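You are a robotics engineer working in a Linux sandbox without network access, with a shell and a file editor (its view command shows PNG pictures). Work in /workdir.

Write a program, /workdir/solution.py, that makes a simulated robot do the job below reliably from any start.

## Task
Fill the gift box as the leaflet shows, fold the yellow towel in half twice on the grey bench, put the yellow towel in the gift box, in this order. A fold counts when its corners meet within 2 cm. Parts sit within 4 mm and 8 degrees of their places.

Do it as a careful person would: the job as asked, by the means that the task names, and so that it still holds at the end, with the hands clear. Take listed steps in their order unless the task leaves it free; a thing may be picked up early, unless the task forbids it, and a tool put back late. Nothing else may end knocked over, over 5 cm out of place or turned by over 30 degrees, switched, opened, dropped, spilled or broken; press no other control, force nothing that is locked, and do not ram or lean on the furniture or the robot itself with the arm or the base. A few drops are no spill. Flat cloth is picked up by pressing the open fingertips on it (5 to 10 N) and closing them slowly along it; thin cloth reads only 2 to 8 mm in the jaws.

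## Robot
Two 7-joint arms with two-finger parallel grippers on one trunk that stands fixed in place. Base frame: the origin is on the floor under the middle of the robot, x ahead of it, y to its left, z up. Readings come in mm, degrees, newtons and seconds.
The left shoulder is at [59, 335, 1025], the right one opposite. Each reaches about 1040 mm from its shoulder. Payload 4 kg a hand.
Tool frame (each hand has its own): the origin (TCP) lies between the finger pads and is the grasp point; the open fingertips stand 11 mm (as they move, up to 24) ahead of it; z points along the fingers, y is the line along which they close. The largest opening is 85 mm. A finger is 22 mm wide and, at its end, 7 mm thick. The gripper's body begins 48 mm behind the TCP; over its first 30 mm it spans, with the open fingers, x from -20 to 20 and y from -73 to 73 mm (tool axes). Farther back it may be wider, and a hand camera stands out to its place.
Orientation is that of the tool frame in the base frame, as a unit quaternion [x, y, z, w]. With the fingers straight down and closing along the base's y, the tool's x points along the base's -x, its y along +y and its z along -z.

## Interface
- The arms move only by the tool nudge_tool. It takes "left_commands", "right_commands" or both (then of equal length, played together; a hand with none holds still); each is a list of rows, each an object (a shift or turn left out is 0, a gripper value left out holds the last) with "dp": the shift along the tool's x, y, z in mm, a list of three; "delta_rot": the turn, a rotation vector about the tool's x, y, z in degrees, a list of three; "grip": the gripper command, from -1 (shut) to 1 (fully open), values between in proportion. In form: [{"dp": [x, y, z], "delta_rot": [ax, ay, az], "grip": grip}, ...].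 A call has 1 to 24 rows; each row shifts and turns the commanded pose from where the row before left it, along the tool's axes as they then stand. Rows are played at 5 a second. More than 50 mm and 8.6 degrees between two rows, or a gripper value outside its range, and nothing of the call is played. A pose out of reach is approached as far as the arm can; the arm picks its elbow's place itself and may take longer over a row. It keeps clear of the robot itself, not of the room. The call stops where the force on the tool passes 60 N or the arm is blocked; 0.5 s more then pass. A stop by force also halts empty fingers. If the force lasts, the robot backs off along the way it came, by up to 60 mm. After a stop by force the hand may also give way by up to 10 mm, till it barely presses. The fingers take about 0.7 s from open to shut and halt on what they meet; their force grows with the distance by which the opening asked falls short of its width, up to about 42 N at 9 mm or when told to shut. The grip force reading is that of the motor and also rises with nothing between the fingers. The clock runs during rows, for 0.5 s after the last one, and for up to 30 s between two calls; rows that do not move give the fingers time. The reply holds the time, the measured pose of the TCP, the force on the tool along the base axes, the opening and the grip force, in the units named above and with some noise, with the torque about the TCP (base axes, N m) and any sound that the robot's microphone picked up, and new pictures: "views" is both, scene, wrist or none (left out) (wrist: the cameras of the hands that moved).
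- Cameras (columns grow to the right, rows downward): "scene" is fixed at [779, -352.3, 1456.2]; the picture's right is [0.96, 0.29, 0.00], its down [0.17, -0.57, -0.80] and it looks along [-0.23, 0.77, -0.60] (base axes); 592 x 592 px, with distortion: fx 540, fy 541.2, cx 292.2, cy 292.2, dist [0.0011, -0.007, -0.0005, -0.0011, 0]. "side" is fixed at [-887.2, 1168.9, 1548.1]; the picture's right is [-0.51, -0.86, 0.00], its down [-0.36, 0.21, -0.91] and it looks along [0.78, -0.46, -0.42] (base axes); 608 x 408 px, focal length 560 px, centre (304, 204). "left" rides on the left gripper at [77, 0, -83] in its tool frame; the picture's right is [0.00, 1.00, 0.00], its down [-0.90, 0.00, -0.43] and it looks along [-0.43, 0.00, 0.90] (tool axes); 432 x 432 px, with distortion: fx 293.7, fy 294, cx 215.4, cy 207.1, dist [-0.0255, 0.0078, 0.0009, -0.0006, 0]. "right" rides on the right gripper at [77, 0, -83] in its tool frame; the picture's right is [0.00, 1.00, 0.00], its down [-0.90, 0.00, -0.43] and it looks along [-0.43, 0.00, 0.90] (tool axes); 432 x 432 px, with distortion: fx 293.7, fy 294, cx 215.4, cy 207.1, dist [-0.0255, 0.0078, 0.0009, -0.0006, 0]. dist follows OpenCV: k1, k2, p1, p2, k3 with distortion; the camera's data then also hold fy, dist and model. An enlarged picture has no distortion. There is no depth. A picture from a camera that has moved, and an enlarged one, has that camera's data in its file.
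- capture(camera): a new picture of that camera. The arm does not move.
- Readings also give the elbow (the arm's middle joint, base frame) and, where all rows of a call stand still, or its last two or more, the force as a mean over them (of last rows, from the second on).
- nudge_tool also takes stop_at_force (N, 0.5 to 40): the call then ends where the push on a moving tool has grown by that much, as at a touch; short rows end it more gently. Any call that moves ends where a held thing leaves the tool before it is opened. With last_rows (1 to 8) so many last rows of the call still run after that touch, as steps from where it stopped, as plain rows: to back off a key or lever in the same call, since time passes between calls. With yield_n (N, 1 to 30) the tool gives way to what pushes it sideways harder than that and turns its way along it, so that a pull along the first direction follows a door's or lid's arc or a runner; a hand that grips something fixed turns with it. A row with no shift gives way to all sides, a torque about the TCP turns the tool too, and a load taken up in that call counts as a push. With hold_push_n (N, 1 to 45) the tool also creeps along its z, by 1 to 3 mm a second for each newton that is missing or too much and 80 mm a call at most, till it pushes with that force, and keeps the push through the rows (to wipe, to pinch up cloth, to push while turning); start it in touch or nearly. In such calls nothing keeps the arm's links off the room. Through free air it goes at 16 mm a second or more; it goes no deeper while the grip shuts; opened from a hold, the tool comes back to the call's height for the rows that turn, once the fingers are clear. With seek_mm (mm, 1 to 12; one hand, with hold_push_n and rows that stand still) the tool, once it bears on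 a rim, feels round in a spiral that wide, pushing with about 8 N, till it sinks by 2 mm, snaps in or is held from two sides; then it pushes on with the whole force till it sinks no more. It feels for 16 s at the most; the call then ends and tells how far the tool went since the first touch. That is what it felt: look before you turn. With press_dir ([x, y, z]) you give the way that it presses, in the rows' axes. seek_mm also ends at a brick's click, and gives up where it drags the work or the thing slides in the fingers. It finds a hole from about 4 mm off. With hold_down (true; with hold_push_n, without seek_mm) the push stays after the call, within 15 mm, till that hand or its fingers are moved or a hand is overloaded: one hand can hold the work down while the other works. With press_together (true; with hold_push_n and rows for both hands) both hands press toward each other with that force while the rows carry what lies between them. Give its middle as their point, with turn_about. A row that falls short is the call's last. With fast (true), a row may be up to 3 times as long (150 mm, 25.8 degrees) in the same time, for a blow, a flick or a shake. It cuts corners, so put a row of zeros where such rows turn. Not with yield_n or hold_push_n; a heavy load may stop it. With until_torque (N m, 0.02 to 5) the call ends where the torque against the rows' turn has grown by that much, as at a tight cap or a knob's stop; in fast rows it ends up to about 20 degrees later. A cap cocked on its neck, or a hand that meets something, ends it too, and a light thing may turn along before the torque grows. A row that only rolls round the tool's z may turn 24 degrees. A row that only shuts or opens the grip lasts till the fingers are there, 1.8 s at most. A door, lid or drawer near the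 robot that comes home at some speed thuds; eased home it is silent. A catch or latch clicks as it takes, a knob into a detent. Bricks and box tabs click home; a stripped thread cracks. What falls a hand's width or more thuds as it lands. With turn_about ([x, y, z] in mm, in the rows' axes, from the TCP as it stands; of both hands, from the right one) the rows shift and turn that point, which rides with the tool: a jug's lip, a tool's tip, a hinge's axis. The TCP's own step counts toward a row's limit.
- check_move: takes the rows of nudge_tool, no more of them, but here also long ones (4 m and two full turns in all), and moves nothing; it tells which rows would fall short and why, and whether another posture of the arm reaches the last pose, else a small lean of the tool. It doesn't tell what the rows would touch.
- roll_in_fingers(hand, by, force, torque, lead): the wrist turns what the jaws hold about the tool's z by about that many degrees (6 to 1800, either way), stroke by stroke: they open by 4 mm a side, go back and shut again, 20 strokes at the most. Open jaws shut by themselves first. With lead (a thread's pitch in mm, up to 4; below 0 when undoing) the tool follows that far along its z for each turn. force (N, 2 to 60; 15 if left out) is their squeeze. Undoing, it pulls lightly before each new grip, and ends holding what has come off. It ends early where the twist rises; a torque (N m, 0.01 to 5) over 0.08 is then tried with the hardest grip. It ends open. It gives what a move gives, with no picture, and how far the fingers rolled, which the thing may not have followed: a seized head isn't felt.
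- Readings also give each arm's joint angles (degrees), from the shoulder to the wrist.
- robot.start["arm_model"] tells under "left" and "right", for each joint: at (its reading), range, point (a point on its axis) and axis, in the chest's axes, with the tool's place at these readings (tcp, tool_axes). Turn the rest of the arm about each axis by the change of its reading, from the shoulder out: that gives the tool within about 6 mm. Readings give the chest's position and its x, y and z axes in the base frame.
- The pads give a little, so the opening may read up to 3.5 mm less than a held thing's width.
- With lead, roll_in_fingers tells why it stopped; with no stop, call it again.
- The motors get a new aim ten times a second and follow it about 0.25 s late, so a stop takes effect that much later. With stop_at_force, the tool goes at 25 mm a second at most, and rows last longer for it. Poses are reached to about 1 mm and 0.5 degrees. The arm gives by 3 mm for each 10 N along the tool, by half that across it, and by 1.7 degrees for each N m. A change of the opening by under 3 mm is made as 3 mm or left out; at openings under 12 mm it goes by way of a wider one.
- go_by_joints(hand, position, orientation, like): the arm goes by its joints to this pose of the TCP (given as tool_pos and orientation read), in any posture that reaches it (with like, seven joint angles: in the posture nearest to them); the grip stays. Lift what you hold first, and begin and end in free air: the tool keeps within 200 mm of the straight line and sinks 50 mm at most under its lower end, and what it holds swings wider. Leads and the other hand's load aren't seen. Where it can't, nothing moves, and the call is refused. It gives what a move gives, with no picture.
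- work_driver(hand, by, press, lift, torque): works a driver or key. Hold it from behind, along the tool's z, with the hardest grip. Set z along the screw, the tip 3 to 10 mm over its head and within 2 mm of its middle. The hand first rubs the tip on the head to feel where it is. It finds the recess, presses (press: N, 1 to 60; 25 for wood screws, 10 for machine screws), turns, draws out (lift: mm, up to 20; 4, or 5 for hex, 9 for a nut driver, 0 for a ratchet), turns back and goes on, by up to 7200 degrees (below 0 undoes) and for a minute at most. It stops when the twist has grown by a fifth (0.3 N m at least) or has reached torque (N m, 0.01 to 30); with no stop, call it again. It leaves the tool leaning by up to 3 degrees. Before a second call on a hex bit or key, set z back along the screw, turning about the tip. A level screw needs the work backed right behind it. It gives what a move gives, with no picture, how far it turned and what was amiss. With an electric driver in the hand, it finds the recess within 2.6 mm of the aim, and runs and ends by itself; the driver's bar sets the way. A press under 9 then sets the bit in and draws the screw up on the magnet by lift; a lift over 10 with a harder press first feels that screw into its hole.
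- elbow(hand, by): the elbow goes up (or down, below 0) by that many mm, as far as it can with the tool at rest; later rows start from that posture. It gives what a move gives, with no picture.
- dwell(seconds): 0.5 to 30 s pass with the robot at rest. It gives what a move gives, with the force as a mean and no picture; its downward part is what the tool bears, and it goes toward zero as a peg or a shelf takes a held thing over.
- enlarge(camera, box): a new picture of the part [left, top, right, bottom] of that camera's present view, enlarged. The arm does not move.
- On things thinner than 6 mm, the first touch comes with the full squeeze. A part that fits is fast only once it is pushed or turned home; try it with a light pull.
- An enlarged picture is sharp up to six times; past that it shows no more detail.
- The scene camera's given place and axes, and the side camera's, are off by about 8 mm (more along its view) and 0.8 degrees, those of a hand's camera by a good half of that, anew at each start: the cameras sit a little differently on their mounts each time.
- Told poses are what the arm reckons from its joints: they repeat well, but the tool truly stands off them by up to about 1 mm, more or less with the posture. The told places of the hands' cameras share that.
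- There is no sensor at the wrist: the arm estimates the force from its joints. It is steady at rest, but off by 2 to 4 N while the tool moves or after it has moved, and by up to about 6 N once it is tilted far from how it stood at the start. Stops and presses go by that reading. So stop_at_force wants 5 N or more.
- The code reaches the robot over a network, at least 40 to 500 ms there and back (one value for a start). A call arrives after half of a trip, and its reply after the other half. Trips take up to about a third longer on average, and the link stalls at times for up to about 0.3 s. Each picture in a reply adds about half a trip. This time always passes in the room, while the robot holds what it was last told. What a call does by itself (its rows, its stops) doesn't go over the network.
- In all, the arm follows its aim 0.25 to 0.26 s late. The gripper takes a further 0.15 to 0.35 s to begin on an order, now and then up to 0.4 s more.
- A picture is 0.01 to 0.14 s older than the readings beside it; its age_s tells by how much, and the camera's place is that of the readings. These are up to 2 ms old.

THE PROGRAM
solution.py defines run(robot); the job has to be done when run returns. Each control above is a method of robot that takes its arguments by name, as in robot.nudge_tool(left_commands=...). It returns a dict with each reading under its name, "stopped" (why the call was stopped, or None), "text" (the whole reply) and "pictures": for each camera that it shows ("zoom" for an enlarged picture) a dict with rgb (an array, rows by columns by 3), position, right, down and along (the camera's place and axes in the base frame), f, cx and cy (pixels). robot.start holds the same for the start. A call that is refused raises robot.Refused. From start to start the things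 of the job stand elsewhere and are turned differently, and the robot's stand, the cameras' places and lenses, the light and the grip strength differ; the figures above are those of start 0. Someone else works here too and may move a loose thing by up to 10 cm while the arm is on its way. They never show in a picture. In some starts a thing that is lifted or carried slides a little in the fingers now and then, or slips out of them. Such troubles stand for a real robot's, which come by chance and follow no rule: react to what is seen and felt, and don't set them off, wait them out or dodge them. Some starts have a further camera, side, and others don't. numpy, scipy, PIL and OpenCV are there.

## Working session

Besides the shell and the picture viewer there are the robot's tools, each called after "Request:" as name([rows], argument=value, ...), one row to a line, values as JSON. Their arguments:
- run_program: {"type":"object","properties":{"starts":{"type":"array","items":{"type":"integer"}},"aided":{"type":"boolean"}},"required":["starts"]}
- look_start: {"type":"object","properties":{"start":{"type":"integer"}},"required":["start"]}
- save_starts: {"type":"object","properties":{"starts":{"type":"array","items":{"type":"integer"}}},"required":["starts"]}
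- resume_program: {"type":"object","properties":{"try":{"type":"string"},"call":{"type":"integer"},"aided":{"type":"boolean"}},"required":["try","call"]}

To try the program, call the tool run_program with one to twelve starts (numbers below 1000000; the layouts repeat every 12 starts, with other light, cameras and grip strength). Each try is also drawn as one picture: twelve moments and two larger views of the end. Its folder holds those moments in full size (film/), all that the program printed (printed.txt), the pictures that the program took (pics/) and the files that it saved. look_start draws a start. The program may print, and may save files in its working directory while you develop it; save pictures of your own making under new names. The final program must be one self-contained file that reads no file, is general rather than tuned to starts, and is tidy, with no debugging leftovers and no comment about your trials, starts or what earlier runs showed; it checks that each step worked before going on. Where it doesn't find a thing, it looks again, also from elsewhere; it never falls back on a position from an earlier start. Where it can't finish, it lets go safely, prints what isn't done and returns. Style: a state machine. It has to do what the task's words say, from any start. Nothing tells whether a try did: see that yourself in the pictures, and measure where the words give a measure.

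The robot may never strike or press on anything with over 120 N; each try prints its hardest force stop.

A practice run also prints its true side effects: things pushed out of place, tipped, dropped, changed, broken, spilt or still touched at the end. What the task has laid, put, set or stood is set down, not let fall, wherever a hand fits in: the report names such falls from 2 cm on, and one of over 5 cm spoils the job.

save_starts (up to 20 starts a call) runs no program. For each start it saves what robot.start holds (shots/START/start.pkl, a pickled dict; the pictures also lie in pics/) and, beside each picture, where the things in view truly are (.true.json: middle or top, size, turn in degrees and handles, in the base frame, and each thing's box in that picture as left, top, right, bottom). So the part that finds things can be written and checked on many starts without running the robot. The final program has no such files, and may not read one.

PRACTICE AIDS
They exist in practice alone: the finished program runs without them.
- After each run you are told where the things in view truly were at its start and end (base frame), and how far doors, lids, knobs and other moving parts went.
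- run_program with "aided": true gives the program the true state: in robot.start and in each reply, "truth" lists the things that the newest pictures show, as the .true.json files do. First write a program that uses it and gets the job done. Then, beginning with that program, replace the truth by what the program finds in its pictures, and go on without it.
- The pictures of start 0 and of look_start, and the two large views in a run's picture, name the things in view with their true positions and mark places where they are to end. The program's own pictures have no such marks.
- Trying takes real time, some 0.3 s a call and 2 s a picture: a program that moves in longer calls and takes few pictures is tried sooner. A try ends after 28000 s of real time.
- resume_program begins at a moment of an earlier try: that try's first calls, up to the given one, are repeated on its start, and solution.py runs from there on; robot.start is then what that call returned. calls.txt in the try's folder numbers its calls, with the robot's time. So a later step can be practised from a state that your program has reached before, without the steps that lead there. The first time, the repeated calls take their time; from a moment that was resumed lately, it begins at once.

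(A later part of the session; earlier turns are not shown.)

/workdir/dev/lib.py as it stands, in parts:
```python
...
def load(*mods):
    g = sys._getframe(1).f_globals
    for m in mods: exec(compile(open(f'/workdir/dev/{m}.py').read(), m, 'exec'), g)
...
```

Request:
run_program(starts=[37,39,42,43,46,47], aided=true)

```text
start 37: the program ran to its end; ended at 448 s after 246 calls; force stops 0; side effects: none; picture: runs/041_start37/film.png
truly, at the start (base frame, mm): gift box middle [783.0, 183.0, 758.0], turned -46.0 degrees; orange souvenir cup middle [462.0, 789.0, 760.0], turned -38.0 degrees; green sticker roll middle [330.0, 659.0, 772.0], turned 119.0 degrees; purple pin box middle [298.0, 603.0, 774.0], turned 140.0 degrees; pink bead box middle [378.0, 694.0, 779.0], turned -62.0 degrees; red face paint stick middle [367.0, 776.0, 775.0], turned -134.0 degrees; blue face paint stick middle [188.0, 590.0, 775.0], turned 135.0 degrees; black face paint stick middle [373.0, 600.0, 784.0], turned -135.0 degrees; teal face paint stick middle [290.0, 468.0, 775.0], turned -145.0 degrees; yellow towel middle [572.0, 416.0, 771.0], its own corners [[503.0, 330.0, 743.0], [582.0, 407.0, 743.0], [622.0, 511.0, 753.0], [535.0, 372.0, 808.0]], 17% lying open; grey bench top [948.0, 325.0, 740.0], turned -45.0 degrees; gift box top [817.0, 148.0, 744.0], turned -46.0 degrees; keepsake board middle [343.0, 633.0, 751.0], turned -45.0 degrees
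truly, at the end (base frame, mm): gift box middle [783.0, 183.0, 758.0], turned -46.0 degrees; orange souvenir cup middle [462.0, 789.0, 760.0], turned -38.0 degrees; green sticker roll middle [330.0, 659.0, 772.0], turned 119.0 degrees; purple pin box middle [298.0, 603.0, 774.0], turned 140.0 degrees; pink bead box middle [407.0, 695.0, 767.0], turned -95.0 degrees; red face paint stick middle [367.0, 776.0, 775.0], turned -134.0 degrees; blue face paint stick middle [188.0, 590.0, 775.0], turned 135.0 degrees; black face paint stick middle [384.0, 613.0, 772.0], turned 168.0 degrees; teal face paint stick middle [314.0, 492.0, 750.0], turned 133.0 degrees; yellow towel middle [815.0, 145.0, 757.0], its own corners [[696.0, 128.0, 759.0], [706.0, 119.0, 773.0], [697.0, 112.0, 747.0], [695.0, 123.0, 750.0]], 27% lying open; grey bench top [948.0, 325.0, 740.0], turned -45.0 degrees; gift box top [817.0, 148.0, 744.0], turned -46.0 degrees
Done: the parts are in their places, and the towel lies folded twice in the box.

start 39: the program ran to its end; ended at 518 s after 410 calls; force stops 0; side effects: none; picture: runs/041_start39/film.png
truly, at the start (base frame, mm): gift box middle [767.0, 231.0, 758.0], turned 21.0 degrees; orange souvenir cup middle [382.0, 762.0, 780.0], turned 92.0 degrees; green sticker roll middle [293.0, 640.0, 772.0], turned 46.0 degrees; purple pin box middle [236.0, 613.0, 774.0], turned -42.0 degrees; pink bead box middle [419.0, 670.0, 779.0], turned -33.0 degrees; red face paint stick middle [259.0, 506.0, 775.0], turned -33.0 degrees; blue face paint stick middle [201.0, 679.0, 775.0], turned 160.0 degrees; black face paint stick middle [353.0, 682.0, 784.0], turned 58.0 degrees; teal face paint stick middle [209.0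, 550.0, 775.0], turned -56.0 degrees; yellow towel middle [539.0, 490.0, 762.0], its own corners [[467.0, 407.0, 743.0], [553.0, 472.0, 743.0], [599.0, 587.0, 743.0], [392.0, 437.0, 743.0]], 29% lying open; grey bench top [912.0, 361.0, 740.0], turned -45.0 degrees; gift box top [813.0, 248.0, 744.0], turned 21.0 degrees; keepsake board middle [330.0, 666.0, 751.0], turned -42.0 degrees
truly, at the end (base frame, mm): gift box middle [767.0, 231.0, 758.0], turned 21.0 degrees; orange souvenir cup middle [382.0, 762.0, 780.0], turned 92.0 degrees; green sticker roll middle [293.0, 640.0, 772.0], turned 46.0 degrees; purple pin box middle [236.0, 613.0, 774.0], turned -42.0 degrees; pink bead box middle [503.0, 669.0, 750.0], turned -99.0 degrees; red face paint stick middle [274.0, 523.0, 762.0], turned -37.0 degrees; blue face paint stick middle [201.0, 679.0, 775.0], turned 160.0 degrees; black face paint stick middle [381.0, 714.0, 759.0], turned 139.0 degrees; teal face paint stick middle [209.0, 550.0, 775.0], turned -56.0 degrees; yellow towel middle [479.0, 341.0, 751.0], its own corners [[372.0, 311.0, 764.0], [357.0, 317.0, 758.0], [360.0, 317.0, 745.0], [362.0, 314.0, 734.0]], 27% lying open; grey bench top [912.0, 361.0, 740.0], turned -45.0 degrees; gift box top [813.0, 248.0, 744.0], turned 21.0 degrees
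truly, parts that move: teal mailer right front ear turns from 90 (shut) to 0 (open) degrees: -0 at the start, -0 to -0 on the way, -0 at the end; teal mailer left front ear turns from 90 (shut) to 0 (open) degrees: -0 at the start, -0 to -0 on the way, -0 at the end; teal mailer front wall turns from 90 (shut) to 0 (open) degrees: 0 at the start, 0 to 0 on the way, 0 at the end
Stopped. Not done: the sticker roll is not in its place; the souvenir cup is not in its place; the bead box is not in its place; the pin box is not in its place; the blue face paint stick is not in its place; the red face paint stick is not in its place; the teal face paint stick is not in its place; the black face paint stick is not in its place; the towel is not in the box. Last setback: the right arm finds no way to the place.

start 42: the program ran to its end; ended at 1027 s after 495 calls; force stops 0; side effects: none; picture: runs/041_start42/film.png
truly, at the start (base frame, mm): gift box middle [789.0, 216.0, 758.0], turned -25.0 degrees; orange souvenir cup middle [339.0, 776.0, 780.0], turned -46.0 degrees; green sticker roll middle [250.0, 517.0, 769.0], turned -98.0 degrees; purple pin box middle [160.0, 648.0, 769.0], turned 123.0 degrees; pink bead box middle [252.0, 732.0, 770.0], turned -144.0 degrees; red face paint stick middle [354.0, 596.0, 775.0], turned -43.0 degrees; blue face paint stick middle [387.0, 803.0, 775.0], turned 23.0 degrees; black face paint stick middle [206.0, 610.0, 784.0], turned 1.0 degrees; teal face paint stick middle [270.0, 652.0, 784.0], turned 172.0 degrees; yellow towel middle [574.0, 469.0, 771.0], its own corners [[502.0, 385.0, 743.0], [583.0, 461.0, 742.0], [628.0, 563.0, 753.0], [544.0, 427.0, 815.0]], 17% lying open; grey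 bench top [912.0, 361.0, 740.0], turned -45.0 degrees; gift box top [833.0, 195.0, 744.0], turned -25.0 degrees; keepsake board middle [308.0, 668.0, 751.0], turned -45.0 degrees
truly, at the end (base frame, mm): gift box middle [789.0, 216.0, 758.0], turned -25.0 degrees; orange souvenir cup middle [339.0, 776.0, 780.0], turned -46.0 degrees; green sticker roll middle [250.0, 517.0, 769.0], turned -98.0 degrees; purple pin box middle [160.0, 648.0, 769.0], turned 123.0 degrees; pink bead box middle [252.0, 732.0, 770.0], turned -144.0 degrees; red face paint stick middle [354.0, 596.0, 775.0], turned -43.0 degrees; blue face paint stick middle [387.0, 803.0, 775.0], turned 23.0 degrees; black face paint stick middle [206.0, 610.0, 784.0], turned 1.0 degrees; teal face paint stick middle [270.0, 652.0, 784.0], turned 172.0 degrees; yellow towel middle [502.0, 322.0, 751.0], its own corners [[392.0, 290.0, 761.0], [382.0, 299.0, 756.0], [386.0, 298.0, 744.0], [387.0, 291.0, 736.0]], 27% lying open; grey bench top [912.0, 361.0, 740.0], turned -45.0 degrees; gift box top [833.0, 195.0, 744.0], turned -25.0 degrees
time up

start 43: the program ran to its end; ended at 532 s after 264 calls; force stops 0; side effects: rally towel is still touched; picture: runs/041_start43/film.png
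truly, at the start (base frame, mm): gift box middle [801.0, 200.0, 758.0], turned 21.0 degrees; orange souvenir cup middle [403.0, 741.0, 780.0], turned 19.0 degrees; green sticker roll middle [260.0, 683.0, 772.0], turned 124.0 degrees; purple pin box middle [241.0, 570.0, 774.0], turned 32.0 degrees; pink bead box middle [266.0, 771.0, 762.0], turned -60.0 degrees; red face paint stick middle [342.0, 694.0, 784.0], turned 150.0 degrees; blue face paint stick middle [366.0, 618.0, 784.0], turned 99.0 degrees; black face paint stick middle [458.0, 719.0, 784.0], turned 56.0 degrees; teal face paint stick middle [319.0, 797.0, 775.0], turned 48.0 degrees; yellow towel middle [573.0, 432.0, 770.0], its own corners [[514.0, 338.0, 743.0], [583.0, 424.0, 742.0], [613.0, 537.0, 754.0], [545.0, 387.0, 810.0]], 17% lying open; grey bench top [912.0, 361.0, 740.0], turned -45.0 degrees; gift box top [846.0, 217.0, 744.0], turned 21.0 degrees; keepsake board middle [326.0, 662.0, 751.0], turned -41.0 degrees; leaflet middle [811.0, 645.0, 873.0], turned -44.0 degrees
truly, at the end (base frame, mm): gift box middle [801.0, 200.0, 758.0], turned 21.0 degrees; orange souvenir cup middle [403.0, 741.0, 780.0], turned 19.0 degrees; green sticker roll middle [260.0, 683.0, 772.0], turned 124.0 degrees; purple pin box middle [241.0, 570.0, 774.0], turned 32.0 degrees; pink bead box middle [266.0, 771.0, 762.0], turned -60.0 degrees; red face paint stick middle [332.0, 741.0, 759.0], turned -14.0 degrees; blue face paint stick middle [587.0, 257.0, 750.0], turned 136.0 degrees; black face paint stick middle [458.0, 719.0, 784.0], turned 56.0 degrees; teal face paint stick middle [319.0, 797.0, 775.0], turned 48.0 degrees; yellow towel middle [524.0, 531.0, 756.0], its own corners [[358.0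, 508.0, 744.0], [659.0, 367.0, 817.0], [500.0, 373.0, 743.0], [455.0, 643.0, 765.0]], 52% lying open; grey bench top [912.0, 361.0, 740.0], turned -45.0 degrees; gift box top [846.0, 217.0, 744.0], turned 21.0 degrees; leaflet middle [811.0, 645.0, 873.0], turned -44.0 degrees; keepsake board middle [326.0, 662.0, 751.0], turned -41.0 degrees
truly, parts that move: teal mailer right front ear turns from 90 (shut) to 0 (open) degrees: -0 at the start, -0 to -0 on the way, -0 at the end; teal mailer front wall turns from 90 (shut) to 0 (open) degrees: 0 at the start, 0 to 0 on the way, 0 at the end
time up

start 46: the program ran to its end; ended at 364 s after 331 calls; force stops 0; side effects: none; picture: runs/041_start46/film.png
truly, at the start (base frame, mm): gift box middle [808.0, 240.0, 758.0], turned 45.0 degrees; orange souvenir cup middle [256.0, 867.0, 760.0], turned 40.0 degrees; green sticker roll middle [230.0, 715.0, 772.0], turned -43.0 degrees; purple pin box middle [277.0, 582.0, 769.0], turned -12.0 degrees; pink bead box middle [276.0, 765.0, 779.0], turned -43.0 degrees; red face paint stick middle [233.0, 647.0, 784.0], turned 26.0 degrees; blue face paint stick middle [314.0, 684.0, 784.0], turned 42.0 degrees; black face paint stick middle [279.0, 480.0, 775.0], turned 17.0 degrees; teal face paint stick middle [139.0, 621.0, 775.0], turned 68.0 degrees; yellow towel middle [487.0, 526.0, 766.0], its own corners [[408.0, 451.0, 743.0], [499.0, 510.0, 743.0], [544.0, 625.0, 743.0], [431.0, 536.0, 803.0]], 23% lying open; grey bench top [877.0, 396.0, 740.0], turned -45.0 degrees; gift box top [843.0, 275.0, 744.0], turned 45.0 degrees; keepsake board middle [279.0, 717.0, 751.0], turned -43.0 degrees
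truly, at the end (base frame, mm): gift box middle [808.0, 240.0, 758.0], turned 45.0 degrees; orange souvenir cup middle [256.0, 867.0, 760.0], turned 40.0 degrees; green sticker roll middle [230.0, 715.0, 772.0], turned -43.0 degrees; purple pin box middle [277.0, 582.0, 769.0], turned -12.0 degrees; pink bead box middle [276.0, 765.0, 779.0], turned -43.0 degrees; red face paint stick middle [233.0, 647.0, 784.0], turned 26.0 degrees; blue face paint stick middle [314.0, 684.0, 784.0], turned 42.0 degrees; black face paint stick middle [302.0, 506.0, 750.0], turned -46.0 degrees; teal face paint stick middle [139.0, 621.0, 775.0], turned 68.0 degrees; yellow towel middle [513.0, 307.0, 752.0], its own corners [[390.0, 286.0, 753.0], [406.0, 281.0, 770.0], [398.0, 280.0, 736.0], [394.0, 287.0, 744.0]], 26% lying open; grey bench top [877.0, 396.0, 740.0], turned -45.0 degrees; gift box top [843.0, 275.0, 744.0], turned 45.0 degrees
Stopped. Not done: the sticker roll is not in its place; the souvenir cup is not in its place; the bead box is not in its place; the pin box is not in its place; the blue face paint stick is not in its place; the red face paint stick is not in its place; the teal face paint stick is not in its place; the black face paint stick is not in its place; the towel is not in the box. Last setback: the right arm finds no way to the place.

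start 47: the program ran to its end; ended at 529 s after 255 calls; force stops 0; side effects: rally towel is still touched; picture: runs/041_start47/film.png
truly, at the start (base frame, mm): gift box middle [779.0, 220.0, 758.0], turned -64.0 degrees; orange souvenir cup middle [392.0, 849.0, 760.0], turned -36.0 degrees; green sticker roll middle [288.0, 659.0, 772.0], turned 95.0 degrees; purple pin box middle [184.0, 628.0, 774.0], turned 23.0 degrees; pink bead box middle [306.0, 739.0, 779.0], turned 66.0 degrees; red face paint stick middle [282.0, 524.0, 775.0], turned 168.0 degrees; blue face paint stick middle [227.0, 738.0, 749.0], turned -135.0 degrees; black face paint stick middle [339.0, 587.0, 775.0], turned 5.0 degrees; teal face paint stick middle [198.0, 572.0, 775.0], turned -67.0 degrees; yellow towel middle [626.0, 504.0, 764.0], its own corners [[586.0, 402.0, 743.0], [643.0, 500.0, 743.0], [635.0, 616.0, 743.0], [537.0, 401.0, 743.0]], 26% lying open; grey bench top [912.0, 361.0, 740.0], turned -45.0 degrees; gift box top [801.0, 176.0, 744.0], turned -64.0 degrees; keepsake board middle [308.0, 668.0, 751.0], turned -45.0 degrees
truly, at the end (base frame, mm): gift box middle [779.0, 220.0, 758.0], turned -64.0 degrees; orange souvenir cup middle [392.0, 849.0, 760.0], turned -36.0 degrees; green sticker roll middle [288.0, 659.0, 772.0], turned 95.0 degrees; purple pin box middle [184.0, 628.0, 774.0], turned 23.0 degrees; pink bead box middle [306.0, 739.0, 779.0], turned 66.0 degrees; red face paint stick middle [282.0, 524.0, 775.0], turned 168.0 degrees; blue face paint stick middle [227.0, 738.0, 749.0], turned -135.0 degrees; black face paint stick middle [339.0, 587.0, 775.0], turned 5.0 degrees; teal face paint stick middle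 [198.0, 572.0, 775.0], turned -67.0 degrees; yellow towel middle [394.0, 372.0, 841.0], its own corners [[278.0, 421.0, 654.0], [373.0, 471.0, 1000.0], [476.0, 315.0, 1009.0], [330.0, 362.0, 677.0]], 18% lying open; grey bench top [912.0, 361.0, 740.0], turned -45.0 degrees; gift box top [801.0, 176.0, 744.0], turned -64.0 degrees; keepsake board middle [308.0, 668.0, 751.0], turned -45.0 degrees
time up
```

```bash
cd /workdir/dev; for d in ../runs/041_*; do echo == $d; grep 'STATE\|TROUBLE\|real' $d/log.txt | sed 's/STATE //' | awk '{ if ($3=="TROUBLE") {$2=""; printf "\n   %s\n", substr($0,1,170)} else printf "%s%s %s; ", $1, "", $3 }' | sed 's/\[//g' | head -24 | cut -c1-900; echo; done
```

```text
== ../runs/041_start37
0 prepare; 
   13  TROUBLE prepare the gift box was not found
13 prepare; 
   26  TROUBLE prepare the gift box was not found
26 prepare; 
   39  TROUBLE prepare the gift box was not found
39 prepare; 
   52  TROUBLE prepare the gift box was not found
52 prepare; 
   65  TROUBLE prepare the gift box was not found
65 prepare; 84 prepare_right; 103 _choose; 106 look_at_towel; 109 take_ends; 
   115  TROUBLE take_ends a move was cut short (stopped in row 7 (left hand): the held thing left the tool; the commanded pose is now the measured one)
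115 free_hands; 115 look_at_towel; 117 take_ends; 
   121  TROUBLE take_ends the towel slipped from the fingers
121 free_hands; 123 look_at_towel; 125 take_ends; 141 spread; 154 spread; 162 look_at_towel; 165 fold_once; 187 check_once; 190 fold_twice; 199 check_twice; 202 slide_to_edge; 213 check_twice; 216 put_towel_in; 235 check_towel; 246 _choose; 246 real; 

== ../runs/041_start39
0 prepare; 19 prepare_right; 38 _choose; 41 look_at_towel; 44 take_ends; 61 spread; 77 look_at_towel; 80 take_ends; 96 spread; 110 spread; 118 look_at_towel; 121 slide_forward; 126 look_at_towel; 128 fold_once; 150 check_once; 153 fold_twice; 162 check_twice; 165 slide_to_edge; 176 check_twice; 179 put_towel_in; 
   185  TROUBLE put_towel_in the left arm finds no way to the place
185 free_hands; 
   188  TROUBLE free_hands the right arm finds no way to the place
188 free_hands; 
   191  TROUBLE free_hands the right arm finds no way to the place
191 free_hands; 
   194  TROUBLE free_hands the right arm finds no way to the place
194 free_hands; 
   197  TROUBLE free_hands the right arm finds no way to the place
197 free_hands; 
   200  TROUBLE free_hands the right arm finds no way to the place
200 free_hands; 
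   203  TROUBLE free_hands the right arm finds no way to the place
203 free_hands; 
   206  TROUBLE free_hands the right arm finds no way to the place
206 free_hands; 
   209  TROUBLE free_hands the right arm finds no way to the place
209 free_hands; 
   212  TROUBLE free_hands the right arm finds no way to the place
212 free_hands; 
   215  TROUBLE free_hands the right arm finds no way to the place
215 free_hands; 
   218  TROUBLE free_hands the right arm finds no way to the place

== ../runs/041_start42
0 prepare; 19 prepare_right; 38 _choose; 42 look_at_towel; 45 take_ends; 
   49  TROUBLE take_ends the towel slipped from the fingers
49 free_hands; 51 look_at_towel; 53 take_ends; 69 spread; 83 spread; 91 look_at_towel; 94 fold_once; 116 check_once; 119 fold_twice; 129 check_twice; 132 slide_to_edge; 143 check_twice; 146 put_towel_in; 
   156  TROUBLE put_towel_in the arm finds no way to carry the towel
156 free_hands; 159 check_twice; 163 put_towel_in; 
   174  TROUBLE put_towel_in the arm finds no way to carry the towel
174 free_hands; 177 check_twice; 181 put_towel_in; 
   191  TROUBLE put_towel_in the arm finds no way to carry the towel
191 free_hands; 194 check_twice; 198 put_towel_in; 
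   208  TROUBLE put_towel_in the arm finds no way to carry the towel
208 free_hands; 211 check_twice; 215 put_towel_in; 
   226  TROUBLE put_towel_in the arm finds no way to carry the towel
226 free_hands; 229 check_twice; 233 put_towel_in; 
   244  TROUBLE put_towel_in the arm finds no way to carry the towel
244 free_hands; 247 check_twice; 251 put_towel_in; 
   261  TROUBLE put_towel_in the arm finds no way to carry the towel
261 free_hands; 264 check_twice; 268 put_towel_in; 
   279  TROUBLE put_towel_in the arm finds no way to carry the towel
279 free_hands; 282 check_twice; 286 put_towel_in; 
   296  TROUBLE put_towel_in the arm finds no way to carry the towel
296 free_hands; 299 check_twice; 303 put_towel_in; 
   314  TROUBLE put_towel_in the arm finds no way to carry the towel
314 free_hands; 317 check_twice; 321 put_towel_in; 
   332  TROUBLE put_towel_in the arm finds no way to carry the towel

== ../runs/041_start43
0 prepare; 19 prepare_right; 38 _choose; 41 look_at_towel; 44 take_ends; 
   48  TROUBLE take_ends the towel slipped from the fingers
48 free_hands; 50 look_at_towel; 52 take_ends; 68 spread; 80 look_at_towel; 83 take_ends; 99 spread; 114 look_at_towel; 117 take_ends; 133 spread; 147 spread; 155 look_at_towel; 158 slide_forward; 163 look_at_towel; 165 fold_once; 187 check_once; 190 fold_twice; 
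   196  TROUBLE fold_twice the towel slipped from the fingers
196 free_hands; 202 look_at_towel; 204 take_ends; 218 spread; 231 look_at_towel; 234 take_ends; 250 spread; 264 spread; 264 real; 

== ../runs/041_start46
0 prepare; 19 prepare_right; 38 _choose; 42 look_at_towel; 45 take_ends; 59 spread; 74 spread; 82 look_at_towel; 85 fold_once; 107 check_once; 110 fold_twice; 119 check_twice; 122 slide_to_edge; 133 check_twice; 136 put_towel_in; 
   143  TROUBLE put_towel_in the left arm finds no way to the place
143 free_hands; 
   145  TROUBLE free_hands the right arm finds no way to the place
145 free_hands; 
   147  TROUBLE free_hands the right arm finds no way to the place
147 free_hands; 
   149  TROUBLE free_hands the right arm finds no way to the place
149 free_hands; 
   151  TROUBLE free_hands the right arm finds no way to the place
151 free_hands; 
   153  TROUBLE free_hands the right arm finds no way to the place
153 free_hands; 
   155  TROUBLE free_hands the right arm finds no way to the place
155 free_hands; 
   157  TROUBLE free_hands the right arm finds no way to the place
157 free_hands; 
   159  TROUBLE free_hands the right arm finds no way to the place
159 free_hands; 
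   161  TROUBLE free_hands the right arm finds no way to the place
161 free_hands; 
   163  TROUBLE free_hands the right arm finds no way to the place
163 free_hands; 
   165  TROUBLE free_hands the right arm finds no way to the place

== ../runs/041_start47
0 prepare; 19 prepare_right; 38 _choose; 41 look_at_towel; 44 take_ends; 
   59  TROUBLE take_ends the right arm finds no way to the place
59 free_hands; 63 look_at_towel; 65 take_ends; 
   81  TROUBLE take_ends the right arm finds no way to the place
81 free_hands; 88 look_at_towel; 90 take_ends; 
   106  TROUBLE take_ends the right arm finds no way to the place
106 free_hands; 113 look_at_towel; 115 take_ends; 
   131  TROUBLE take_ends the right arm finds no way to the place
131 free_hands; 135 look_at_towel; 137 take_ends; 151 spread; 168 spread; 176 look_at_towel; 179 take_ends; 195 spread; 207 look_at_towel; 210 take_ends; 224 spread; 238 spread; 243 real; 
```

```bash
cd /workdir/dev; show(){ awk -v a=$2 -v b=$3 '{n=substr($1,2)+0} n>=a && n<=b' ../runs/$1/log.txt | sed 's/\.0\b//g; s/, /,/g; s/F\[[^]]*\]//g' | cut -c1-${4:-260}; echo; }; show 041_start39 176 191 330; show 041_start46 140 147 330; show 041_start42 146 156 330
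```

```text
[176 350.2]   . nudge  l[468.3,329.2,838.3] w70.4  J[-6,30,-8,111,6,39,-50]   (5s)
[176 350.2] STATE check_twice
[177 351.1]   . nudge  r[382,14.4,1020.1] w55.2  J[90,25,65,94,-30,68,36]   (1s)
[178 352.9]   . nudge  l[497.7,358.1,1065.6] w85.2  J[3,10,-4,95,16,65,-57]   (2s)
[179 352.9]   . captu {'camera': 'left'}    (1s)
[179 352.9] OBLONG [25.8,-37.1,0] 0.7 [144.1,214.4] [148.5,217.2] 0.955
[179 352.9] STATE put_towel_in
[180 355.9]   . nudge  l[674.4,205.4,1149.4] w85.2  J[18,34,-4,44,20,87,-66]   (4s)
[181 357.1]   . dwell {'seconds': 0.5}    (1s)
[182 357.1]   . captu {'camera': 'left'}    (2s)
[182 357.1] FINDBOX [(0.83,284),(0.06,255),(0.07,284),(0.85,284)]
[182 357.1] BOX [377.4,196.8,0.6] 65.8
[183 361.1]   . nudge  l[527.2,224.7,960.4] w85.2  J[30,36,-6,85,38,79,-64]   (6s)
[183 361.1]   ! ['left hand out of reach,approached as far as the arm can: row 6 (row 6: the arm would meet the other arm; short by 13 mm and 2 degrees)']
[184 362.8]   . dwell {'seconds': 1}    (2s)
[185 364.4]   . nudge  l[527.2,221,969.4] w85.2  J[30,35,-6,84,38,80,-64]   (2s)
[185 364.4] REFUSED go_by_joints it found no way there; nothing moved
[185 364.4] REFUSED go_by_joints it found no way there; nothing moved
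[185 364.4] REFUSED go_by_joints it found no way there; nothing moved
[185 364.4] TROUBLE put_towel_in the left arm finds no way to the place
[185 364.4] STATE free_hands
[186 368.8]   . nudge  r[426,156.6,934.9] w50  J[32,33,-16,94,-22,32,54]   (6s)
[186 368.8]   ! ['right hand out of reach,approached as far as the arm can: row 5 (row 5: the arm would meet the other arm; short by 13 mm and 3 degrees)']
[187 370.5]   . dwell {'seconds': 1}    (2s)
[188 372.3]   . nudge  r[425.2,152,949.8] w50  J[32,32,-16,93,-22,33,54]   (3s)
[188 372.3]   ! ['right hand out of reach,approached as far as the arm can: row 1 (row 1: the arm would meet the other arm; short by 20 mm and 0 degrees)']
[188 372.3] REFUSED go_by_joints it found no way there; nothing moved
[188 372.3] REFUSED go_by_joints it found no way there; nothing moved
[188 372.3] REFUSED go_by_joints it found no way there; nothing moved
[188 372.3] TROUBLE free_hands the right arm finds no way to the place
[188 372.3] STATE free_hands
[189 373.8]   . nudge  r[425.8,153,948.8] w50  J[32,32,-16,93,-22,33,54]   (1s)
[189 373.8]   ! ['right hand out of reach,approached as far as the arm can: row 1 (row 1: the arm would meet the other arm; short by 30 mm and 5 degrees)']
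[190 375.4]   . dwell {'seconds': 1}    (3s)
[191 376.3]   . nudge  r[425.7,152.5,950.4] w50  J[32,32,-16,93,-22,34,54]   (1s)
[191 376.3]   ! ['right hand out of reach,approached as far as the arm can: row 1 (row 1: the arm would meet the other arm; short by 21 mm and 0 degrees)']
[191 376.3] REFUSED go_by_joints it found no way there; nothing moved
[191 376.3] REFUSED go_by_joints it found no way there; nothing moved
[191 376.3] REFUSED go_by_joints it found no way there; nothing moved
[191 376.3] TROUBLE free_hands the right arm finds no way to the place
[191 376.3] STATE free_hands

[140 265.8]   . nudge  l[525.8,207.8,916.1] w85.2  J[16,49,-39,83,58,94,-75]   (6s)
[140 265.8]   ! ['left hand out of reach,approached as far as the arm can: row 8 (row 8: the arm would meet the other arm; short by 42 mm and 8 degrees)']
[141 267.4]   . dwell {'seconds': 1}    (2s)
[142 268.1]   . nudge  l[525.4,202.4,931.7] w85.2  J[16,49,-41,82,59,97,-75]   (1s)
[142 268.1]   ! ['left hand out of reach,approached as far as the arm can: row 1 (row 1: the arm would meet the other arm; short by 12 mm and 0 degrees)']
[143 269.7]   . dwell {'seconds': 1}    (2s)
[143 269.7] REFUSED go_by_joints it found no way there; nothing moved
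[143 269.7] REFUSED go_by_joints it found no way there; nothing moved
[143 269.7] REFUSED go_by_joints it found no way there; nothing moved
[143 269.7] TROUBLE put_towel_in the left arm finds no way to the place
[143 269.7] STATE free_hands
[144 271.9]   . nudge  r[381.7,13.7,1021] w50  J[84,22,54,94,-23,66,30]   (3s)
[144 271.9]   ! ['right hand out of reach,approached as far as the arm can: row 1 (row 1: the arm would meet the other arm; short by 34 mm and 7 degrees)']
[145 273.4]   . dwell {'seconds': 1}    (2s)
[145 273.4] REFUSED go_by_joints it found no way there; nothing moved
[145 273.4] REFUSED go_by_joints it found no way there; nothing moved
[145 273.4] REFUSED go_by_joints it found no way there; nothing moved
[145 273.4] TROUBLE free_hands the right arm finds no way to the place
[145 273.4] STATE free_hands
[146 274.4]   . nudge  r[382.8,14.8,1019.8] w50  J[84,22,54,94,-24,65,30]   (1s)
[146 274.4]   ! ['right hand out of reach,approached as far as the arm can: row 1 (row 1: the arm would meet the other arm; short by 33 mm and 7 degrees)']
[147 275.9]   . dwell {'seconds': 1}    (2s)
[147 275.9] REFUSED go_by_joints it found no way there; nothing moved
[147 275.9] REFUSED go_by_joints it found no way there; nothing moved
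[147 275.9] REFUSED go_by_joints it found no way there; nothing moved
[147 275.9] TROUBLE free_hands the right arm finds no way to the place
[147 275.9] STATE free_hands

[146 264.4]   . captu {'camera': 'left'}    (2s)
[146 264.4] OBLONG [56.9,-35.6,0] 0.6 [144,214.4] [151.7,217.1] 0.931
[146 264.4] STATE put_towel_in
[147 266.3]   . nudge  l[682.2,191.5,1146] w85.1  J[20,34,-1,45,18,84,-67]   (2s)
[148 267.4]   . dwell {'seconds': 0.5}    (1s)
[149 267.4]   . captu {'camera': 'left'}    (2s)
[149 267.4] FINDBOX [(0.97,284),(0.02,284),(0.07,279),(0.97,284)]
[149 267.4] BOX [404.3,200.4,0] 19.7
[150 270.5]   . nudge  l[569.2,203.4,993.1] w85.1  J[34,26,-1,96,46,59,-72]   (4s)
[150 270.5]   ! ['left hand out of reach,approached as far as the arm can: row 6 (row 6: the arm would meet the other arm; short by 38 mm and 8 degrees)']
[151 272.1]   . dwell {'seconds': 1}    (5s)
[152 277.4]   . go_by  l[275.2,147.6,969.7] w85.1  J[77,30,-20,126,50,86,-81]   (7s)
[153 279.2]   . nudge  l[385.1,223.6,750.2] w85.1  J[66,68,-4,133,89,63,-118]   (2s)
[154 279.2]   . check     (2s)
[154 279.2]   ! ['left hand would fall short: row 12,13 (row 12: the arm would meet the other arm; short by 34 mm and 4 degrees; another posture of the arm reaches the last pose)']
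[154 279.2] REACHES left hand would fall short: row 12,13 (row 12: the arm would meet the other arm; short by 34 mm and 4 degrees; another posture of the arm reaches the last pose)
[155 284.3]   . nudge  l[386.1,221.1,749.7] w85.1  J[64,67,-6,133,89,65,62]   (6s)
[156 284.3]   . check     (2s)
[156 284.3]   ! ['left hand would fall short: row 12,13 (row 12: the arm would meet the other arm; short by 32 mm and 4 degrees; another posture of the arm reaches the last pose)']
[156 284.3] REACHES left hand would fall short: row 12,13 (row 12: the arm would meet the other arm; short by 32 mm and 4 degrees; another posture of the arm reaches the last pose)
[156 284.3] TROUBLE put_towel_in the arm finds no way to carry the towel
[156 284.3] STATE free_hands
```

```bash
cd /workdir/dev; cat m_kin.py; show(){ awk -v a=$2 -v b=$3 '{n=substr($1,2)+0} n>=a && n<=b' ../runs/$1/log.txt | sed 's/\.0\b//g; s/, /,/g; s/F\[[^]]*\]//g' | cut -c1-${4:-260}; echo; }; show 041_start47 53 59 330;  show 041_start47 77 81 330
```

```text
# ---------------------------------------------------------------- arm kinematics

def turns_about(axis, rad):
    """A stack of rotation matrices about the y (1) or z (2) axis."""
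    c, s = np.cos(rad), np.sin(rad)
    i, j = (0, 1) if axis == 2 else (2, 0)
    R = np.zeros(np.shape(rad) + (3, 3))
    R[..., axis, axis] = 1
    R[..., i, i], R[..., i, j], R[..., j, i], R[..., j, j] = c, -s, s, c
    return R


class Kinematics:
    """The arm as a ball shoulder, an elbow and a ball wrist; good to a few degrees."""

    SWIVELS = np.radians(np.arange(-80, 81, 10))

    def __init__(self, model, chest):
        point, axis, tcp = chest.apply(model["point"]), np.array(model["axis"]) @ chest.R.T, chest.apply(model["tcp"])
        self.facing = chest.R
        self.shoulder = at_height(point[0], point[1][2])
        self.upper, self.fore = norm(point[3] - self.shoulder), norm(point[5] - point[3])
        self.hand = norm(tcp - point[5])
        self.sign = np.ones(7)
        self.sign[0::2] = np.sign([axis[0][2], axis[2] @ (point[3] - point[1]),
                                   axis[4] @ (point[5] - point[3]), axis[6] @ (tcp - point[5])])
        self.low, self.high = np.array(model["range"], float).T

    def span(self, pose):
        """How far the wrist is from the shoulder."""
        return norm(pose.backed(self.hand).p - self.shoulder)

    def postures(self, pose):
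        """Joint angles, elbow places and swivel angles of the postures that reach the pose."""
        wrist = pose.p - self.hand * pose.R[:, 2]
        span = norm(wrist - self.shoulder)
        if not 230 < span < self.upper + self.fore - 8:
            return np.zeros((0, 7)), np.zeros((0, 3)), np.zeros(0)
        line = (wrist - self.shoulder) / span
        above = unit(UP - line * line[2])
        along = (span ** 2 + self.upper ** 2 - self.fore ** 2) / (2 * span)
        out = np.outer(np.cos(self.SWIVELS), above) + np.outer(np.sin(self.SWIVELS), np.cross(line, above))
        elbow = self.shoulder + along * line + math.sqrt(self.upper ** 2 - along ** 2) * out
        a, b = unit(elbow - self.shoulder) @ self.facing, unit(wrist - elbow) @ self.facing
        found = []
        for back in (1, -1):
            q1, q2 = np.arctan2(back * a[:, 1], back * a[:, 0]), back * np.arccos(a[:, 2])
            R = turns_about(2, q1) @ turns_about(1, q2)
            f = np.einsum("nji,nj->ni", R, b)
            q3, q4 = np.arctan2(f[:, 1], f[:, 0]), np.arccos(f[:, 2])
            R = R @ turns_about(2, q3) @ turns_about(1, q4)
            W = R.transpose(0, 2, 1) @ self.facing.T @ (pose.R * [-1, -1, 1])
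            for flip in (1, -1):
                q5 = np.arctan2(flip * W[:, 1, 2], flip * W[:, 0, 2])
                q6 = flip * np.arccos(np.clip(W[:, 2, 2], -1, 1))
                q7 = np.arctan2(flip * W[:, 2, 1], -flip * W[:, 2, 0])
                found.append(np.degrees(np.column_stack([q1, q2, q3, q4, q5, q6, q7])) * self.sign)
        return np.vstack(found), np.tile(elbow, (4, 1)), np.tile(np.degrees(self.SWIVELS), 4)

    def slack(self, q):
        return np.minimum(q - self.low, self.high - q).min(axis=-1)

    def strain(self, q, swivel):
        """Low for postures with the elbow up and the joints far from their ends."""
        return (np.abs(swivel) * 0.5 + 0.15 * np.abs(q[:, 2]) + 0.1 * np.abs(q[:, 4]) + 0.05 * np.abs(q[:, 6])
                + 3 * np.maximum(0, 18 - self.slack(q)))

    def follow(self, poses, near=None, bound=False):
        """The best unbroken run of postures through the poses, as (strain, joint angles); None if there is none.

        It begins preferably near the given joint angles or, if `bound`, right at them."""
        cost = runs = None
        for pose in poses:
            q, elbow, swivel = self.postures(pose)
            ok = (self.slack(q) > 2) & (elbow[:, 2] > self.shoulder[2] - 60) & (np.abs(q[:, 4]) < 120)
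            if not ok.any():
                return None
            q, own = q[ok], self.strain(q[ok], swivel[ok]) / len(poses)
            if runs is None:
                jump = 0.0 if near is None else np.abs(q - near).max(axis=1)
                cost = own + np.where(bound & (jump > 35), np.inf, 0.3 * jump)
                runs = q[:, None]
                continue
            jump = np.abs(q[:, None] - runs[None, :, -1]).max(axis=2)
            total = cost[None] + np.where(jump < 50, 0.1 * jump, np.inf)
            best = total.argmin(axis=1)
            cost = total.min(axis=1) + own
            runs = np.concatenate([runs[best], q[:, None]], axis=1)
        return (float(cost.min()), runs[cost.argmin()]) if np.isfinite(cost.min()) else None

    def tool(self, q):
        """The tool's pose at these joint angles."""
        R, p = self.facing, self.shoulder
        for i, a in enumerate(np.radians(np.asarray(q) * self.sign)):
            R = R @ turns_about(1 if i % 2 else 2, a)
            if i % 2:
                p = p + R[:, 2] * (self.upper, self.fore, self.hand)[i // 2]
        return Pose(p, R * [-1, -1, 1])

    def stations(self, start, end, height):
        """Postures on the way from one to another, with the arm raised so that the tool is at least this high."""
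        count, lifters = max(2, math.ceil(np.abs(end - start).max() / 45)), np.eye(7)[1::2]
        for q in np.linspace(start, end, count + 1)[1:-1]:
            for _ in range(25):
                if self.tool(q).p[2] < height:
                    q = q + 3 * unit([self.tool(q + step).p[2] - self.tool(q).p[2] for step in lifters]) @ lifters
            yield np.clip(q, self.low + 5, self.high - 5)
[53 100.3]   . nudge  l[546.2,539.6,965.2] w3.8  J[-172,-37,-125,84,-32,67,35]   (5s)
[54 100.3]   . captu {'camera': 'right'}    (2s)
[55 102.7]   . nudge  l[603.9,595.2,965.3] w3.8  J[-175,-62,-90,66,-66,93,48]   (8s)
[56 102.7]   . captu {'camera': 'right'}    (2s)
[56 102.7] TIPS (83,-1 f0.6 d184 c1[0,1,3])
[57 105]   . nudge  r[435.4,277.5,863.1] w47.4  J[73,58,44,59,-50,63,41]   (7s)
[57 105]   ! ['right hand out of reach,approached as far as the arm can: row 5 (row 5: the arm would meet the other arm; short by 23 mm and 6 degrees)']
[58 106.7]   . dwell {'seconds': 1}    (6s)
[59 110.7]   . nudge  r[431.9,263.9,957.6] w47.4  J[47,49,-21,53,11,64,9]   (14s)
[59 110.7]   ! ['right hand out of reach,approached as far as the arm can: row 3 (row 3: the arm would meet the other arm; short by 12 mm and 0 degrees)']
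[59 110.7] REFUSED go_by_joints it found no way there; nothing moved
[59 110.7] REFUSED go_by_joints it found no way there; nothing moved
[59 110.7] REFUSED go_by_joints it found no way there; nothing moved
[59 110.7] TROUBLE take_ends the right arm finds no way to the place
[59 110.7] STATE free_hands

[77 147.9]   . captu {'camera': 'right'}    (2s)
[77 147.9] TIPS (17,12 f0 d230 c0[-2,1,-1])
[78 150.3]   . nudge  r[407.9,325.6,860.3] w47.4  J[54,57,-15,54,11,51,4]   (8s)
[78 150.3]   ! ['right hand out of reach,approached as far as the arm can: row 4 (row 4: the arm would meet the other arm; short by 12 mm and 2 degrees)']
[79 152]   . dwell {'seconds': 1}    (5s)
[80 153.7]   . nudge  r[408.3,324.6,861.7] w47.4  J[54,56,-15,54,11,51,4]   (6s)
[80 153.7]   ! ['right hand out of reach,approached as far as the arm can: row 1 (row 1: the arm would meet the other arm; short by 35 mm and 0 degrees)']
[81 155.4]   . dwell {'seconds': 1}    (5s)
[81 155.4] REFUSED go_by_joints it found no way there; nothing moved
[81 155.4] REFUSED go_by_joints it found no way there; nothing moved
[81 155.4] REFUSED go_by_joints it found no way there; nothing moved
[81 155.4] TROUBLE take_ends the right arm finds no way to the place
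[81 155.4] STATE free_hands
```

```bash
cd /workdir/dev; show(){ awk -v a=$2 -v b=$3 '{n=substr($1,2)+0} n>=a && n<=b' ../runs/$1/log.txt | grep -v 'captu\|enlar\|dwell' | sed 's/\.0\b//g; s/, /,/g; s/F\[[^]]*\]//g; s/{[^}]*}//' | cut -c1-${4:-260}; echo; }; show 041_start47 38 53 170; for s in 37 39 42 43 46 47; do echo $s $(grep -o ' l\[.*J\[[^]]*\]' ../runs/041_start$s/log.txt | sed 's/ r\[.*//' | grep -o 'J\[[^]]*\]' | tr -d 'J[],' | awk '$2<-3{n++} END{print n+0, NR}'); done; for d in ../runs/036_*; do echo $d $(grep -o ' l\[.*J\[[^]]*\]' $d/log.txt | sed 's/ r\[.*//' | grep -o 'J\[[^]]*\]' | tr -d 'J[],' | awk '$2<-3{n++} END{print n+0, NR}'); done; python3 -c "
import pickle; s=pickle.load(open('../shots/0/start.pkl','rb')); print(s['arm_model']['left']['range'], s['arm_model']['right']['range'])"
```

```text
[38 70.3]   . nudge  r[393.3,-169,1000.2] w85.1  J[57,13,39,104,-9,67,14]   (5s)
[38 70.3] STATE _choose
[39 71.3]   . nudge  l[293.2,669.4,1158.4] w85.1  J[-80,2,-23,86,-3,76,13]   (2s)
[41 72.5] BOARD 39484.3 [0.12,0.02]
[41 72.5] LANE 15.8 [-188.8,215.8]
[41 72.5] STATE look_at_towel
[42 75.9]   . nudge  r[453.6,182.7,910.3] w50.6  J[39,39,0,90,-52,37,90]   (3s)
[43 78.4]   . nudge  l[438.6,416.6,1064] w85.1  J[-54,4,-53,104,18,62,-50]   (4s)
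[44 78.4] NEAR None [[130,189,3],[101,298,3],[13,375,3],[96,153,3]]
[44 78.4] STATE take_ends
[44 78.4] TIPS (98,153 f0.9 d267 c3[-2,0,-1]) (163,344 f2.7 d425 c1[-62,-46,-1]) (161,200 f4.9 d293 c0[-31,-12,-1]) (132,190 f19.5 d289 c0[-2,-1,-1])
[45 81]   . nudge  l[543.4,413.9,839.8] w48.3  J[-31,43,-34,93,28,53,-84]   (3s)
[46 82.9]   . nudge  l[542.4,415.7,787.1] w48.3  J[-30,47,-32,96,32,46,-87]   (4s)
[47 85.1]   . nudge  l[544,414.8,764.8] w48.6  J[-28,50,-30,96,33,44,-88] stopped in row 6 (left hand): the force on the tool changed by as much as was asked; the command
[48 88.6]   . nudge  l[543.7,415.6,767.3] w4.5  J[-28,49,-29,96,33,44,-88]   (13s)
[48 88.6] PINCH left w 4.5 [91,168,3] lean 0.4 c3[7,-18,3] True
[49 90.1]   . nudge  l[543.6,415.1,894.3] w3.8  J[-32,38,-36,90,25,60,-82]   (8s)
[50 93]   . nudge  l[407.6,402.6,1284.7] w3.8  J[-50,11,-58,55,17,113,-15]   (13s)
[51 98.7]   . nudge  l[509.3,501.4,934.4] w3.8  J[-165,-35,-123,96,-32,59,36]   (24s)
[53 100.3]   . nudge  l[546.2,539.6,965.2] w3.8  J[-172,-37,-125,84,-32,67,35]   (5s)

37 2 119
39 7 98
42 4 269
43 10 148
46 4 74
47 63 135
../runs/036_start24 37 325
../runs/036_start26 2 187
../runs/036_start28 23 286
../runs/036_start29 14 353
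../runs/036_start32 11 273
../runs/036_start33 11 260
[[-175.0, 175.0], [-126.0, 126.0], [-175.0, 175.0], [2.0, 145.0], [-175.0, 175.0], [-117.0, 117.0], [-175.0, 175.0]] [[-175.0, 175.0], [-126.0, 126.0], [-175.0, 175.0], [2.0, 145.0], [-175.0, 175.0], [-117.0, 117.0], [-175.0, 175.0]]
```

```bash
cd /workdir/dev; sed -n 60,119p m_box.py; ./lo 041_start37 0 90 200 | head -30
```

```text
        trust = np.concatenate([EDGE_TRUST[clear] for _, clear in hits])

        def moved(x):
            return box.nudged(np.array([x[0], x[1], x[3] if calibrate else 0.0, 0, 0, x[2] / 100]))

        def misses(x):
            if calibrate:
                mount[:] = x[4:] * spread
            pose = moved(x)
            return np.concatenate([((pose.local(view.on_level(pixels[clear], pose.p[2] + INSERT_TOP)) - EDGE_POINTS[clear])
                                    * EDGE_WAYS[clear]).sum(axis=1) for view, (pixels, clear) in zip(views, hits)])

        start = np.r_[np.zeros(4), mount / spread] if calibrate else np.zeros(3)
        x = optimize.least_squares(lambda x: np.r_[misses(x) * np.sqrt(trust), 0.01 * x[:4], 0.2 * x[4:]], start,
                                   loss="cauchy", f_scale=reach / 5, ftol=1e-4).x
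        agreeing = int((np.abs(misses(x)) < np.where(trust == 1, 0.6, 1.2)).sum())
        box = moved(x)
    return box, agreeing / max(np.sum(shown), 1), int(np.sum(shown))


def box_pattern(seated, x, y):
    """What the box looks like from above, in the channels navy and light."""
    within = (np.abs(x) < BOX[0] / 2) & (np.abs(y) < BOX[1] / 2)
    around = (np.abs(x) < BOX[0] / 2 + 12) & (np.abs(y) < BOX[1] / 2 + 12) & ~within
    insert, pockets = within & (x < INSERT_EDGE), np.zeros(x.shape, bool)
    for px, py, *size in (POCKETS[part.colour] for part in PARTS if part not in seated):
        pockets |= (np.abs(x - px) < 0.45 * size[0]) & (np.abs(y - py) < 0.45 * size[-1])
    return np.dstack([0.5 * within - insert - 0.3 * around, insert - 3.0 * pockets - 0.5 * (around & (x < INSERT_EDGE))])


def seat(part):
    """Where the part sits when it is in, in the box's frame."""
    x, y, *_ = POCKETS[part.colour]
    return Pose([x, y, INSERT_TOP - POCKET_DEPTH + part.solid.half[2]])


def filling_scores(view, seated, p, R, fine):
    """How much of their own colours these parts cover, above their pockets' rims, with the box at each of these places."""
    total = 0.0
    for part in seated:
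        (points, areas), middle = part.skins[fine], seat(part).apply(part.lift * UP)
        shown = points[:, 2] + middle[2] > INSERT_TOP
        total += coverage(view, evidence(view, part), (points[shown], areas[shown]), p + R @ middle, R)[0]
    return total


def find_box(view, in_view, seated, last=None):
    """The pose of the box with these parts in it, from one picture; None if it is not there."""
    image = np.dstack([2 * tint(view, "navy") - 1, np.clip((shades(view)[2] - 1.0) / 0.15, -1, 1)])
    poses = [pose for _, pose in flat_matches(view, image, INSERT_TOP, functools.partial(box_pattern, seated), 3)] + ([last] if last else [])
    if len(seated) >= 4:
        score, box = max((settle(functools.partial(filling_scores, view, seated), pose, (12, 12, 0), (0, 0, 3), 12) for pose in poses),
                         key=lambda fit: fit[0])
        fitted, share, count = fit_box([view], box, in_view, reaches=(3.0, 2.0, 1.5))
        note('FINDBOX', round(score), box.p, azimuth(box.R[:, 0]), f'{share:.2f}', count)  #D
        return None if score < 300 * len(seated) else fitted if share > 0.5 and norm(fitted.p - box.p) < 4 else box
    fits = [fit_box([view], pose, in_view, reaches=(10.0, 8.0, 4.0, 2.0, 1.5)) for pose in poses]
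    note('FINDBOX', [(round(float(f[1]), 2), f[2]) for f in fits])  #D
    box, share, count = max(fits, key=lambda fit: fit[1] * fit[2])
    return box if share > 0.4 and count > 40 else None
[4 10.2] FINDBOX [(0.37,284),(0.12,214),(0.08,180)]
[7 14.2] FINDBOX [(0.36,284),(0.08,284),(0.07,284)]
[10 19.3] FINDBOX [(0.34,279),(0.05,234),(0,0)]
[13 24.4] FINDBOX [(0.32,284),(0.09,284),(0.07,274)]
[13 24.4] TROUBLE prepare the gift box was not found
[17 29.6] FINDBOX [(0.35,284),(0.12,225),(0.09,196)]
[20 34.5] FINDBOX [(0.35,284),(0.08,284),(0.04,284)]
[23 39.6] FINDBOX [(0.33,278),(0.06,236),(0,0)]
[26 44.8] FINDBOX [(0.34,284),(0.1,284),(0.06,270)]
[26 44.8] TROUBLE prepare the gift box was not found
[30 49.7] FINDBOX [(0.38,284),(0.14,214),(0.08,179)]
[33 53.9] FINDBOX [(0.34,284),(0.08,284),(0.07,284)]
[36 59] FINDBOX [(0.38,278),(0.06,228),(0,0)]
[39 64] FINDBOX [(0.32,284),(0.08,284),(0.06,272)]
[39 64] TROUBLE prepare the gift box was not found
[43 68.7] FINDBOX [(0.34,284),(0.12,217),(0.05,199)]
[46 72.6] FINDBOX [(0.32,284),(0.08,284),(0.05,284)]
[49 77.7] FINDBOX [(0.37,279),(0.06,237),(0,0)]
[52 82.8] FINDBOX [(0.35,284),(0.08,284),(0.06,270)]
[52 82.8] TROUBLE prepare the gift box was not found
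[56 87.7] FINDBOX [(0.38,284),(0.13,214),(0.07,183)]
[59 91.5] FINDBOX [(0.37,284),(0.09,284),(0.07,284)]
[62 95.9] FINDBOX [(0.36,278),(0.05,230)]
[65 100.3] FINDBOX [(0.4,284),(0.08,284),(0.05,272)]
[65 100.3] TROUBLE prepare the gift box was not found
[69 105.1] FINDBOX [(0.41,284),(0.12,220),(0.04,199)]
[69 105.1] BOX [421.9,171.5,0] -0.8
[84 128.2] CALIB [1,0.96,0.99,0.58,1] [423.6,172.8,-0] -1.4 [0.7,-2,10.5] [1.7,1.6,5.4]
```

```bash
cd /workdir/dev; cat > t_fl.py <<'EOF'
import pickle, glob, sys, numpy as np
for d in sorted(sum((glob.glob(f'/workdir/runs/{r}_*') for r in sys.argv[1:]), [])):
    log = pickle.load(open(d + '/log.pkl', 'rb')); out = []; prev = None; last = []
    for i, (n, k, r) in enumerate(log):
        if 'left_joint angles' not in r: continue
        J = np.round(r['left_joint angles']).astype(int); flip = J[1] < -12 and abs(J[2]) > 90
        if flip and not prev: out.append(f'  FLIP at {i} {n[:5]} {last[-1]} -> {J[:4].tolist()} z{r["left_tool_pos"][2]-740:.0f}')
        prev = flip; last.append(J[:4].tolist())
        if r['left_tool_pos'][2] > 1265 and r['left_width'] < 15 and 'left_commands' in k and 'right_commands' not in k: out.append(f'{i}:{J[:4].tolist()}>{np.round(log[i+1][2]["left_joint angles"][:4]).astype(int).tolist()}'.replace(' ', ''))
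    print(d[-11:], ' '.join(out))
EOF
python3 t_fl.py 036 041
```

```text
036_start24 
036_start26 292:[-65,15,-81,57]>[-61,38,-62,98]
036_start28 334:[-24,0,-4,62]>[-35,22,-9,103] 398:[-11,0,10,62]>[-21,21,9,103] 429:[-7,0,13,62]>[-19,21,13,103] 477:[-4,0,16,63]>[-17,21,15,103] 508:[-2,0,18,62]>[-14,20,16,115] 538:[-7,0,13,62]>[-19,21,12,104]
036_start29   FLIP at 571 nudge [-82, -16, -50, 119] -> [-150, -39, -138, 41] z409   FLIP at 826 nudge [-80, -15, -51, 118] -> [-150, -39, -138, 41] z412
036_start32 345:[-17,5,-8,58]>[-28,24,-10,99] 383:[-10,5,1,57]>[-22,24,-2,99] 413:[-6,4,4,58]>[-19,24,3,99]
036_start33 319:[-35,7,-32,56]>[-44,28,-36,98] 352:[-26,7,-21,55]>[-34,24,-23,110] 397:[-21,6,-15,56]>[-32,25,-18,98]
041_start37 131:[-33,19,-60,47]>[-42,37,-49,91]
041_start39 51:[-12,4,-1,58]>[-24,24,-4,99] 86:[-10,4,0,58]>[-23,24,-2,99]
041_start42 59:[-35,9,-38,54]>[-41,30,-35,96]
041_start43 58:[-38,13,-51,52]>[-41,32,-39,94] 89:[-29,11,-35,52]>[-38,30,-34,94] 123:[-15,9,-15,52]>[-27,27,-17,95] 210:[-8,8,-6,53]>[-18,25,-8,107] 240:[-10,9,-8,52]>[-22,26,-10,95]
041_start46 51:[-30,15,-47,49]>[-38,33,-39,92]
041_start47 50:[-50,11,-58,55]>[-165,-35,-123,96]   FLIP at 51 nudge [-50, 11, -58, 55] -> [-165, -35, -123, 96] z194   FLIP at 57 nudge [-175, -62, -90, 66] -> [-175, -62, -91, 66] z225   FLIP at 66 nudge [-130, -54, -56, 104] -> [-174, -49, -105, 114] z100 71:[-138,-23,-82,54]>[-160,-42,-108,96]   FLIP at 72 nudge [-138, -23, -82, 54] -> [-160, -42, -108, 96] z193   FLIP at 93 nudge [-140, -71, -89, 126] -> [-141, -71, -94, 127] z24 96:[-138,-23,-80,55]>[-159,-42,-108,96]   FLIP at 97 nudge [-138, -23, -80, 55] -> [-159, -42, -108, 96] z194   FLIP at 103 nudge [-175, -62, -90, 66] -> [-175, -62, -91, 66] z226   FLIP at 118 nudge [-132, -74, -88, 120] -> [-133, -70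, -96, 121] z23 121:[-139,-22,-83,54]>[-159,-42,-109,96]   FLIP at 122 nudge [-139, -22, -83, 54] -> [-159, -42, -109, 96] z194   FLIP at 133 nudge [-175, -62, -90, 66] -> [-160, -71, -93, 98] z68   FLIP at 139 nudge [-153, -63, -86, 105] -> [-154, -68, -91, 108] z80 143:[-138,-22,-81,55]>[-152,-41,-107,108]   FLIP at 144 nudge [-138, -22, -81, 55] -> [-152, -41, -107, 108] z155 185:[-36,8,-36,55]>[-43,29,-36,97] 216:[-35,8,-35,54]>[-43,29,-37,97]
```

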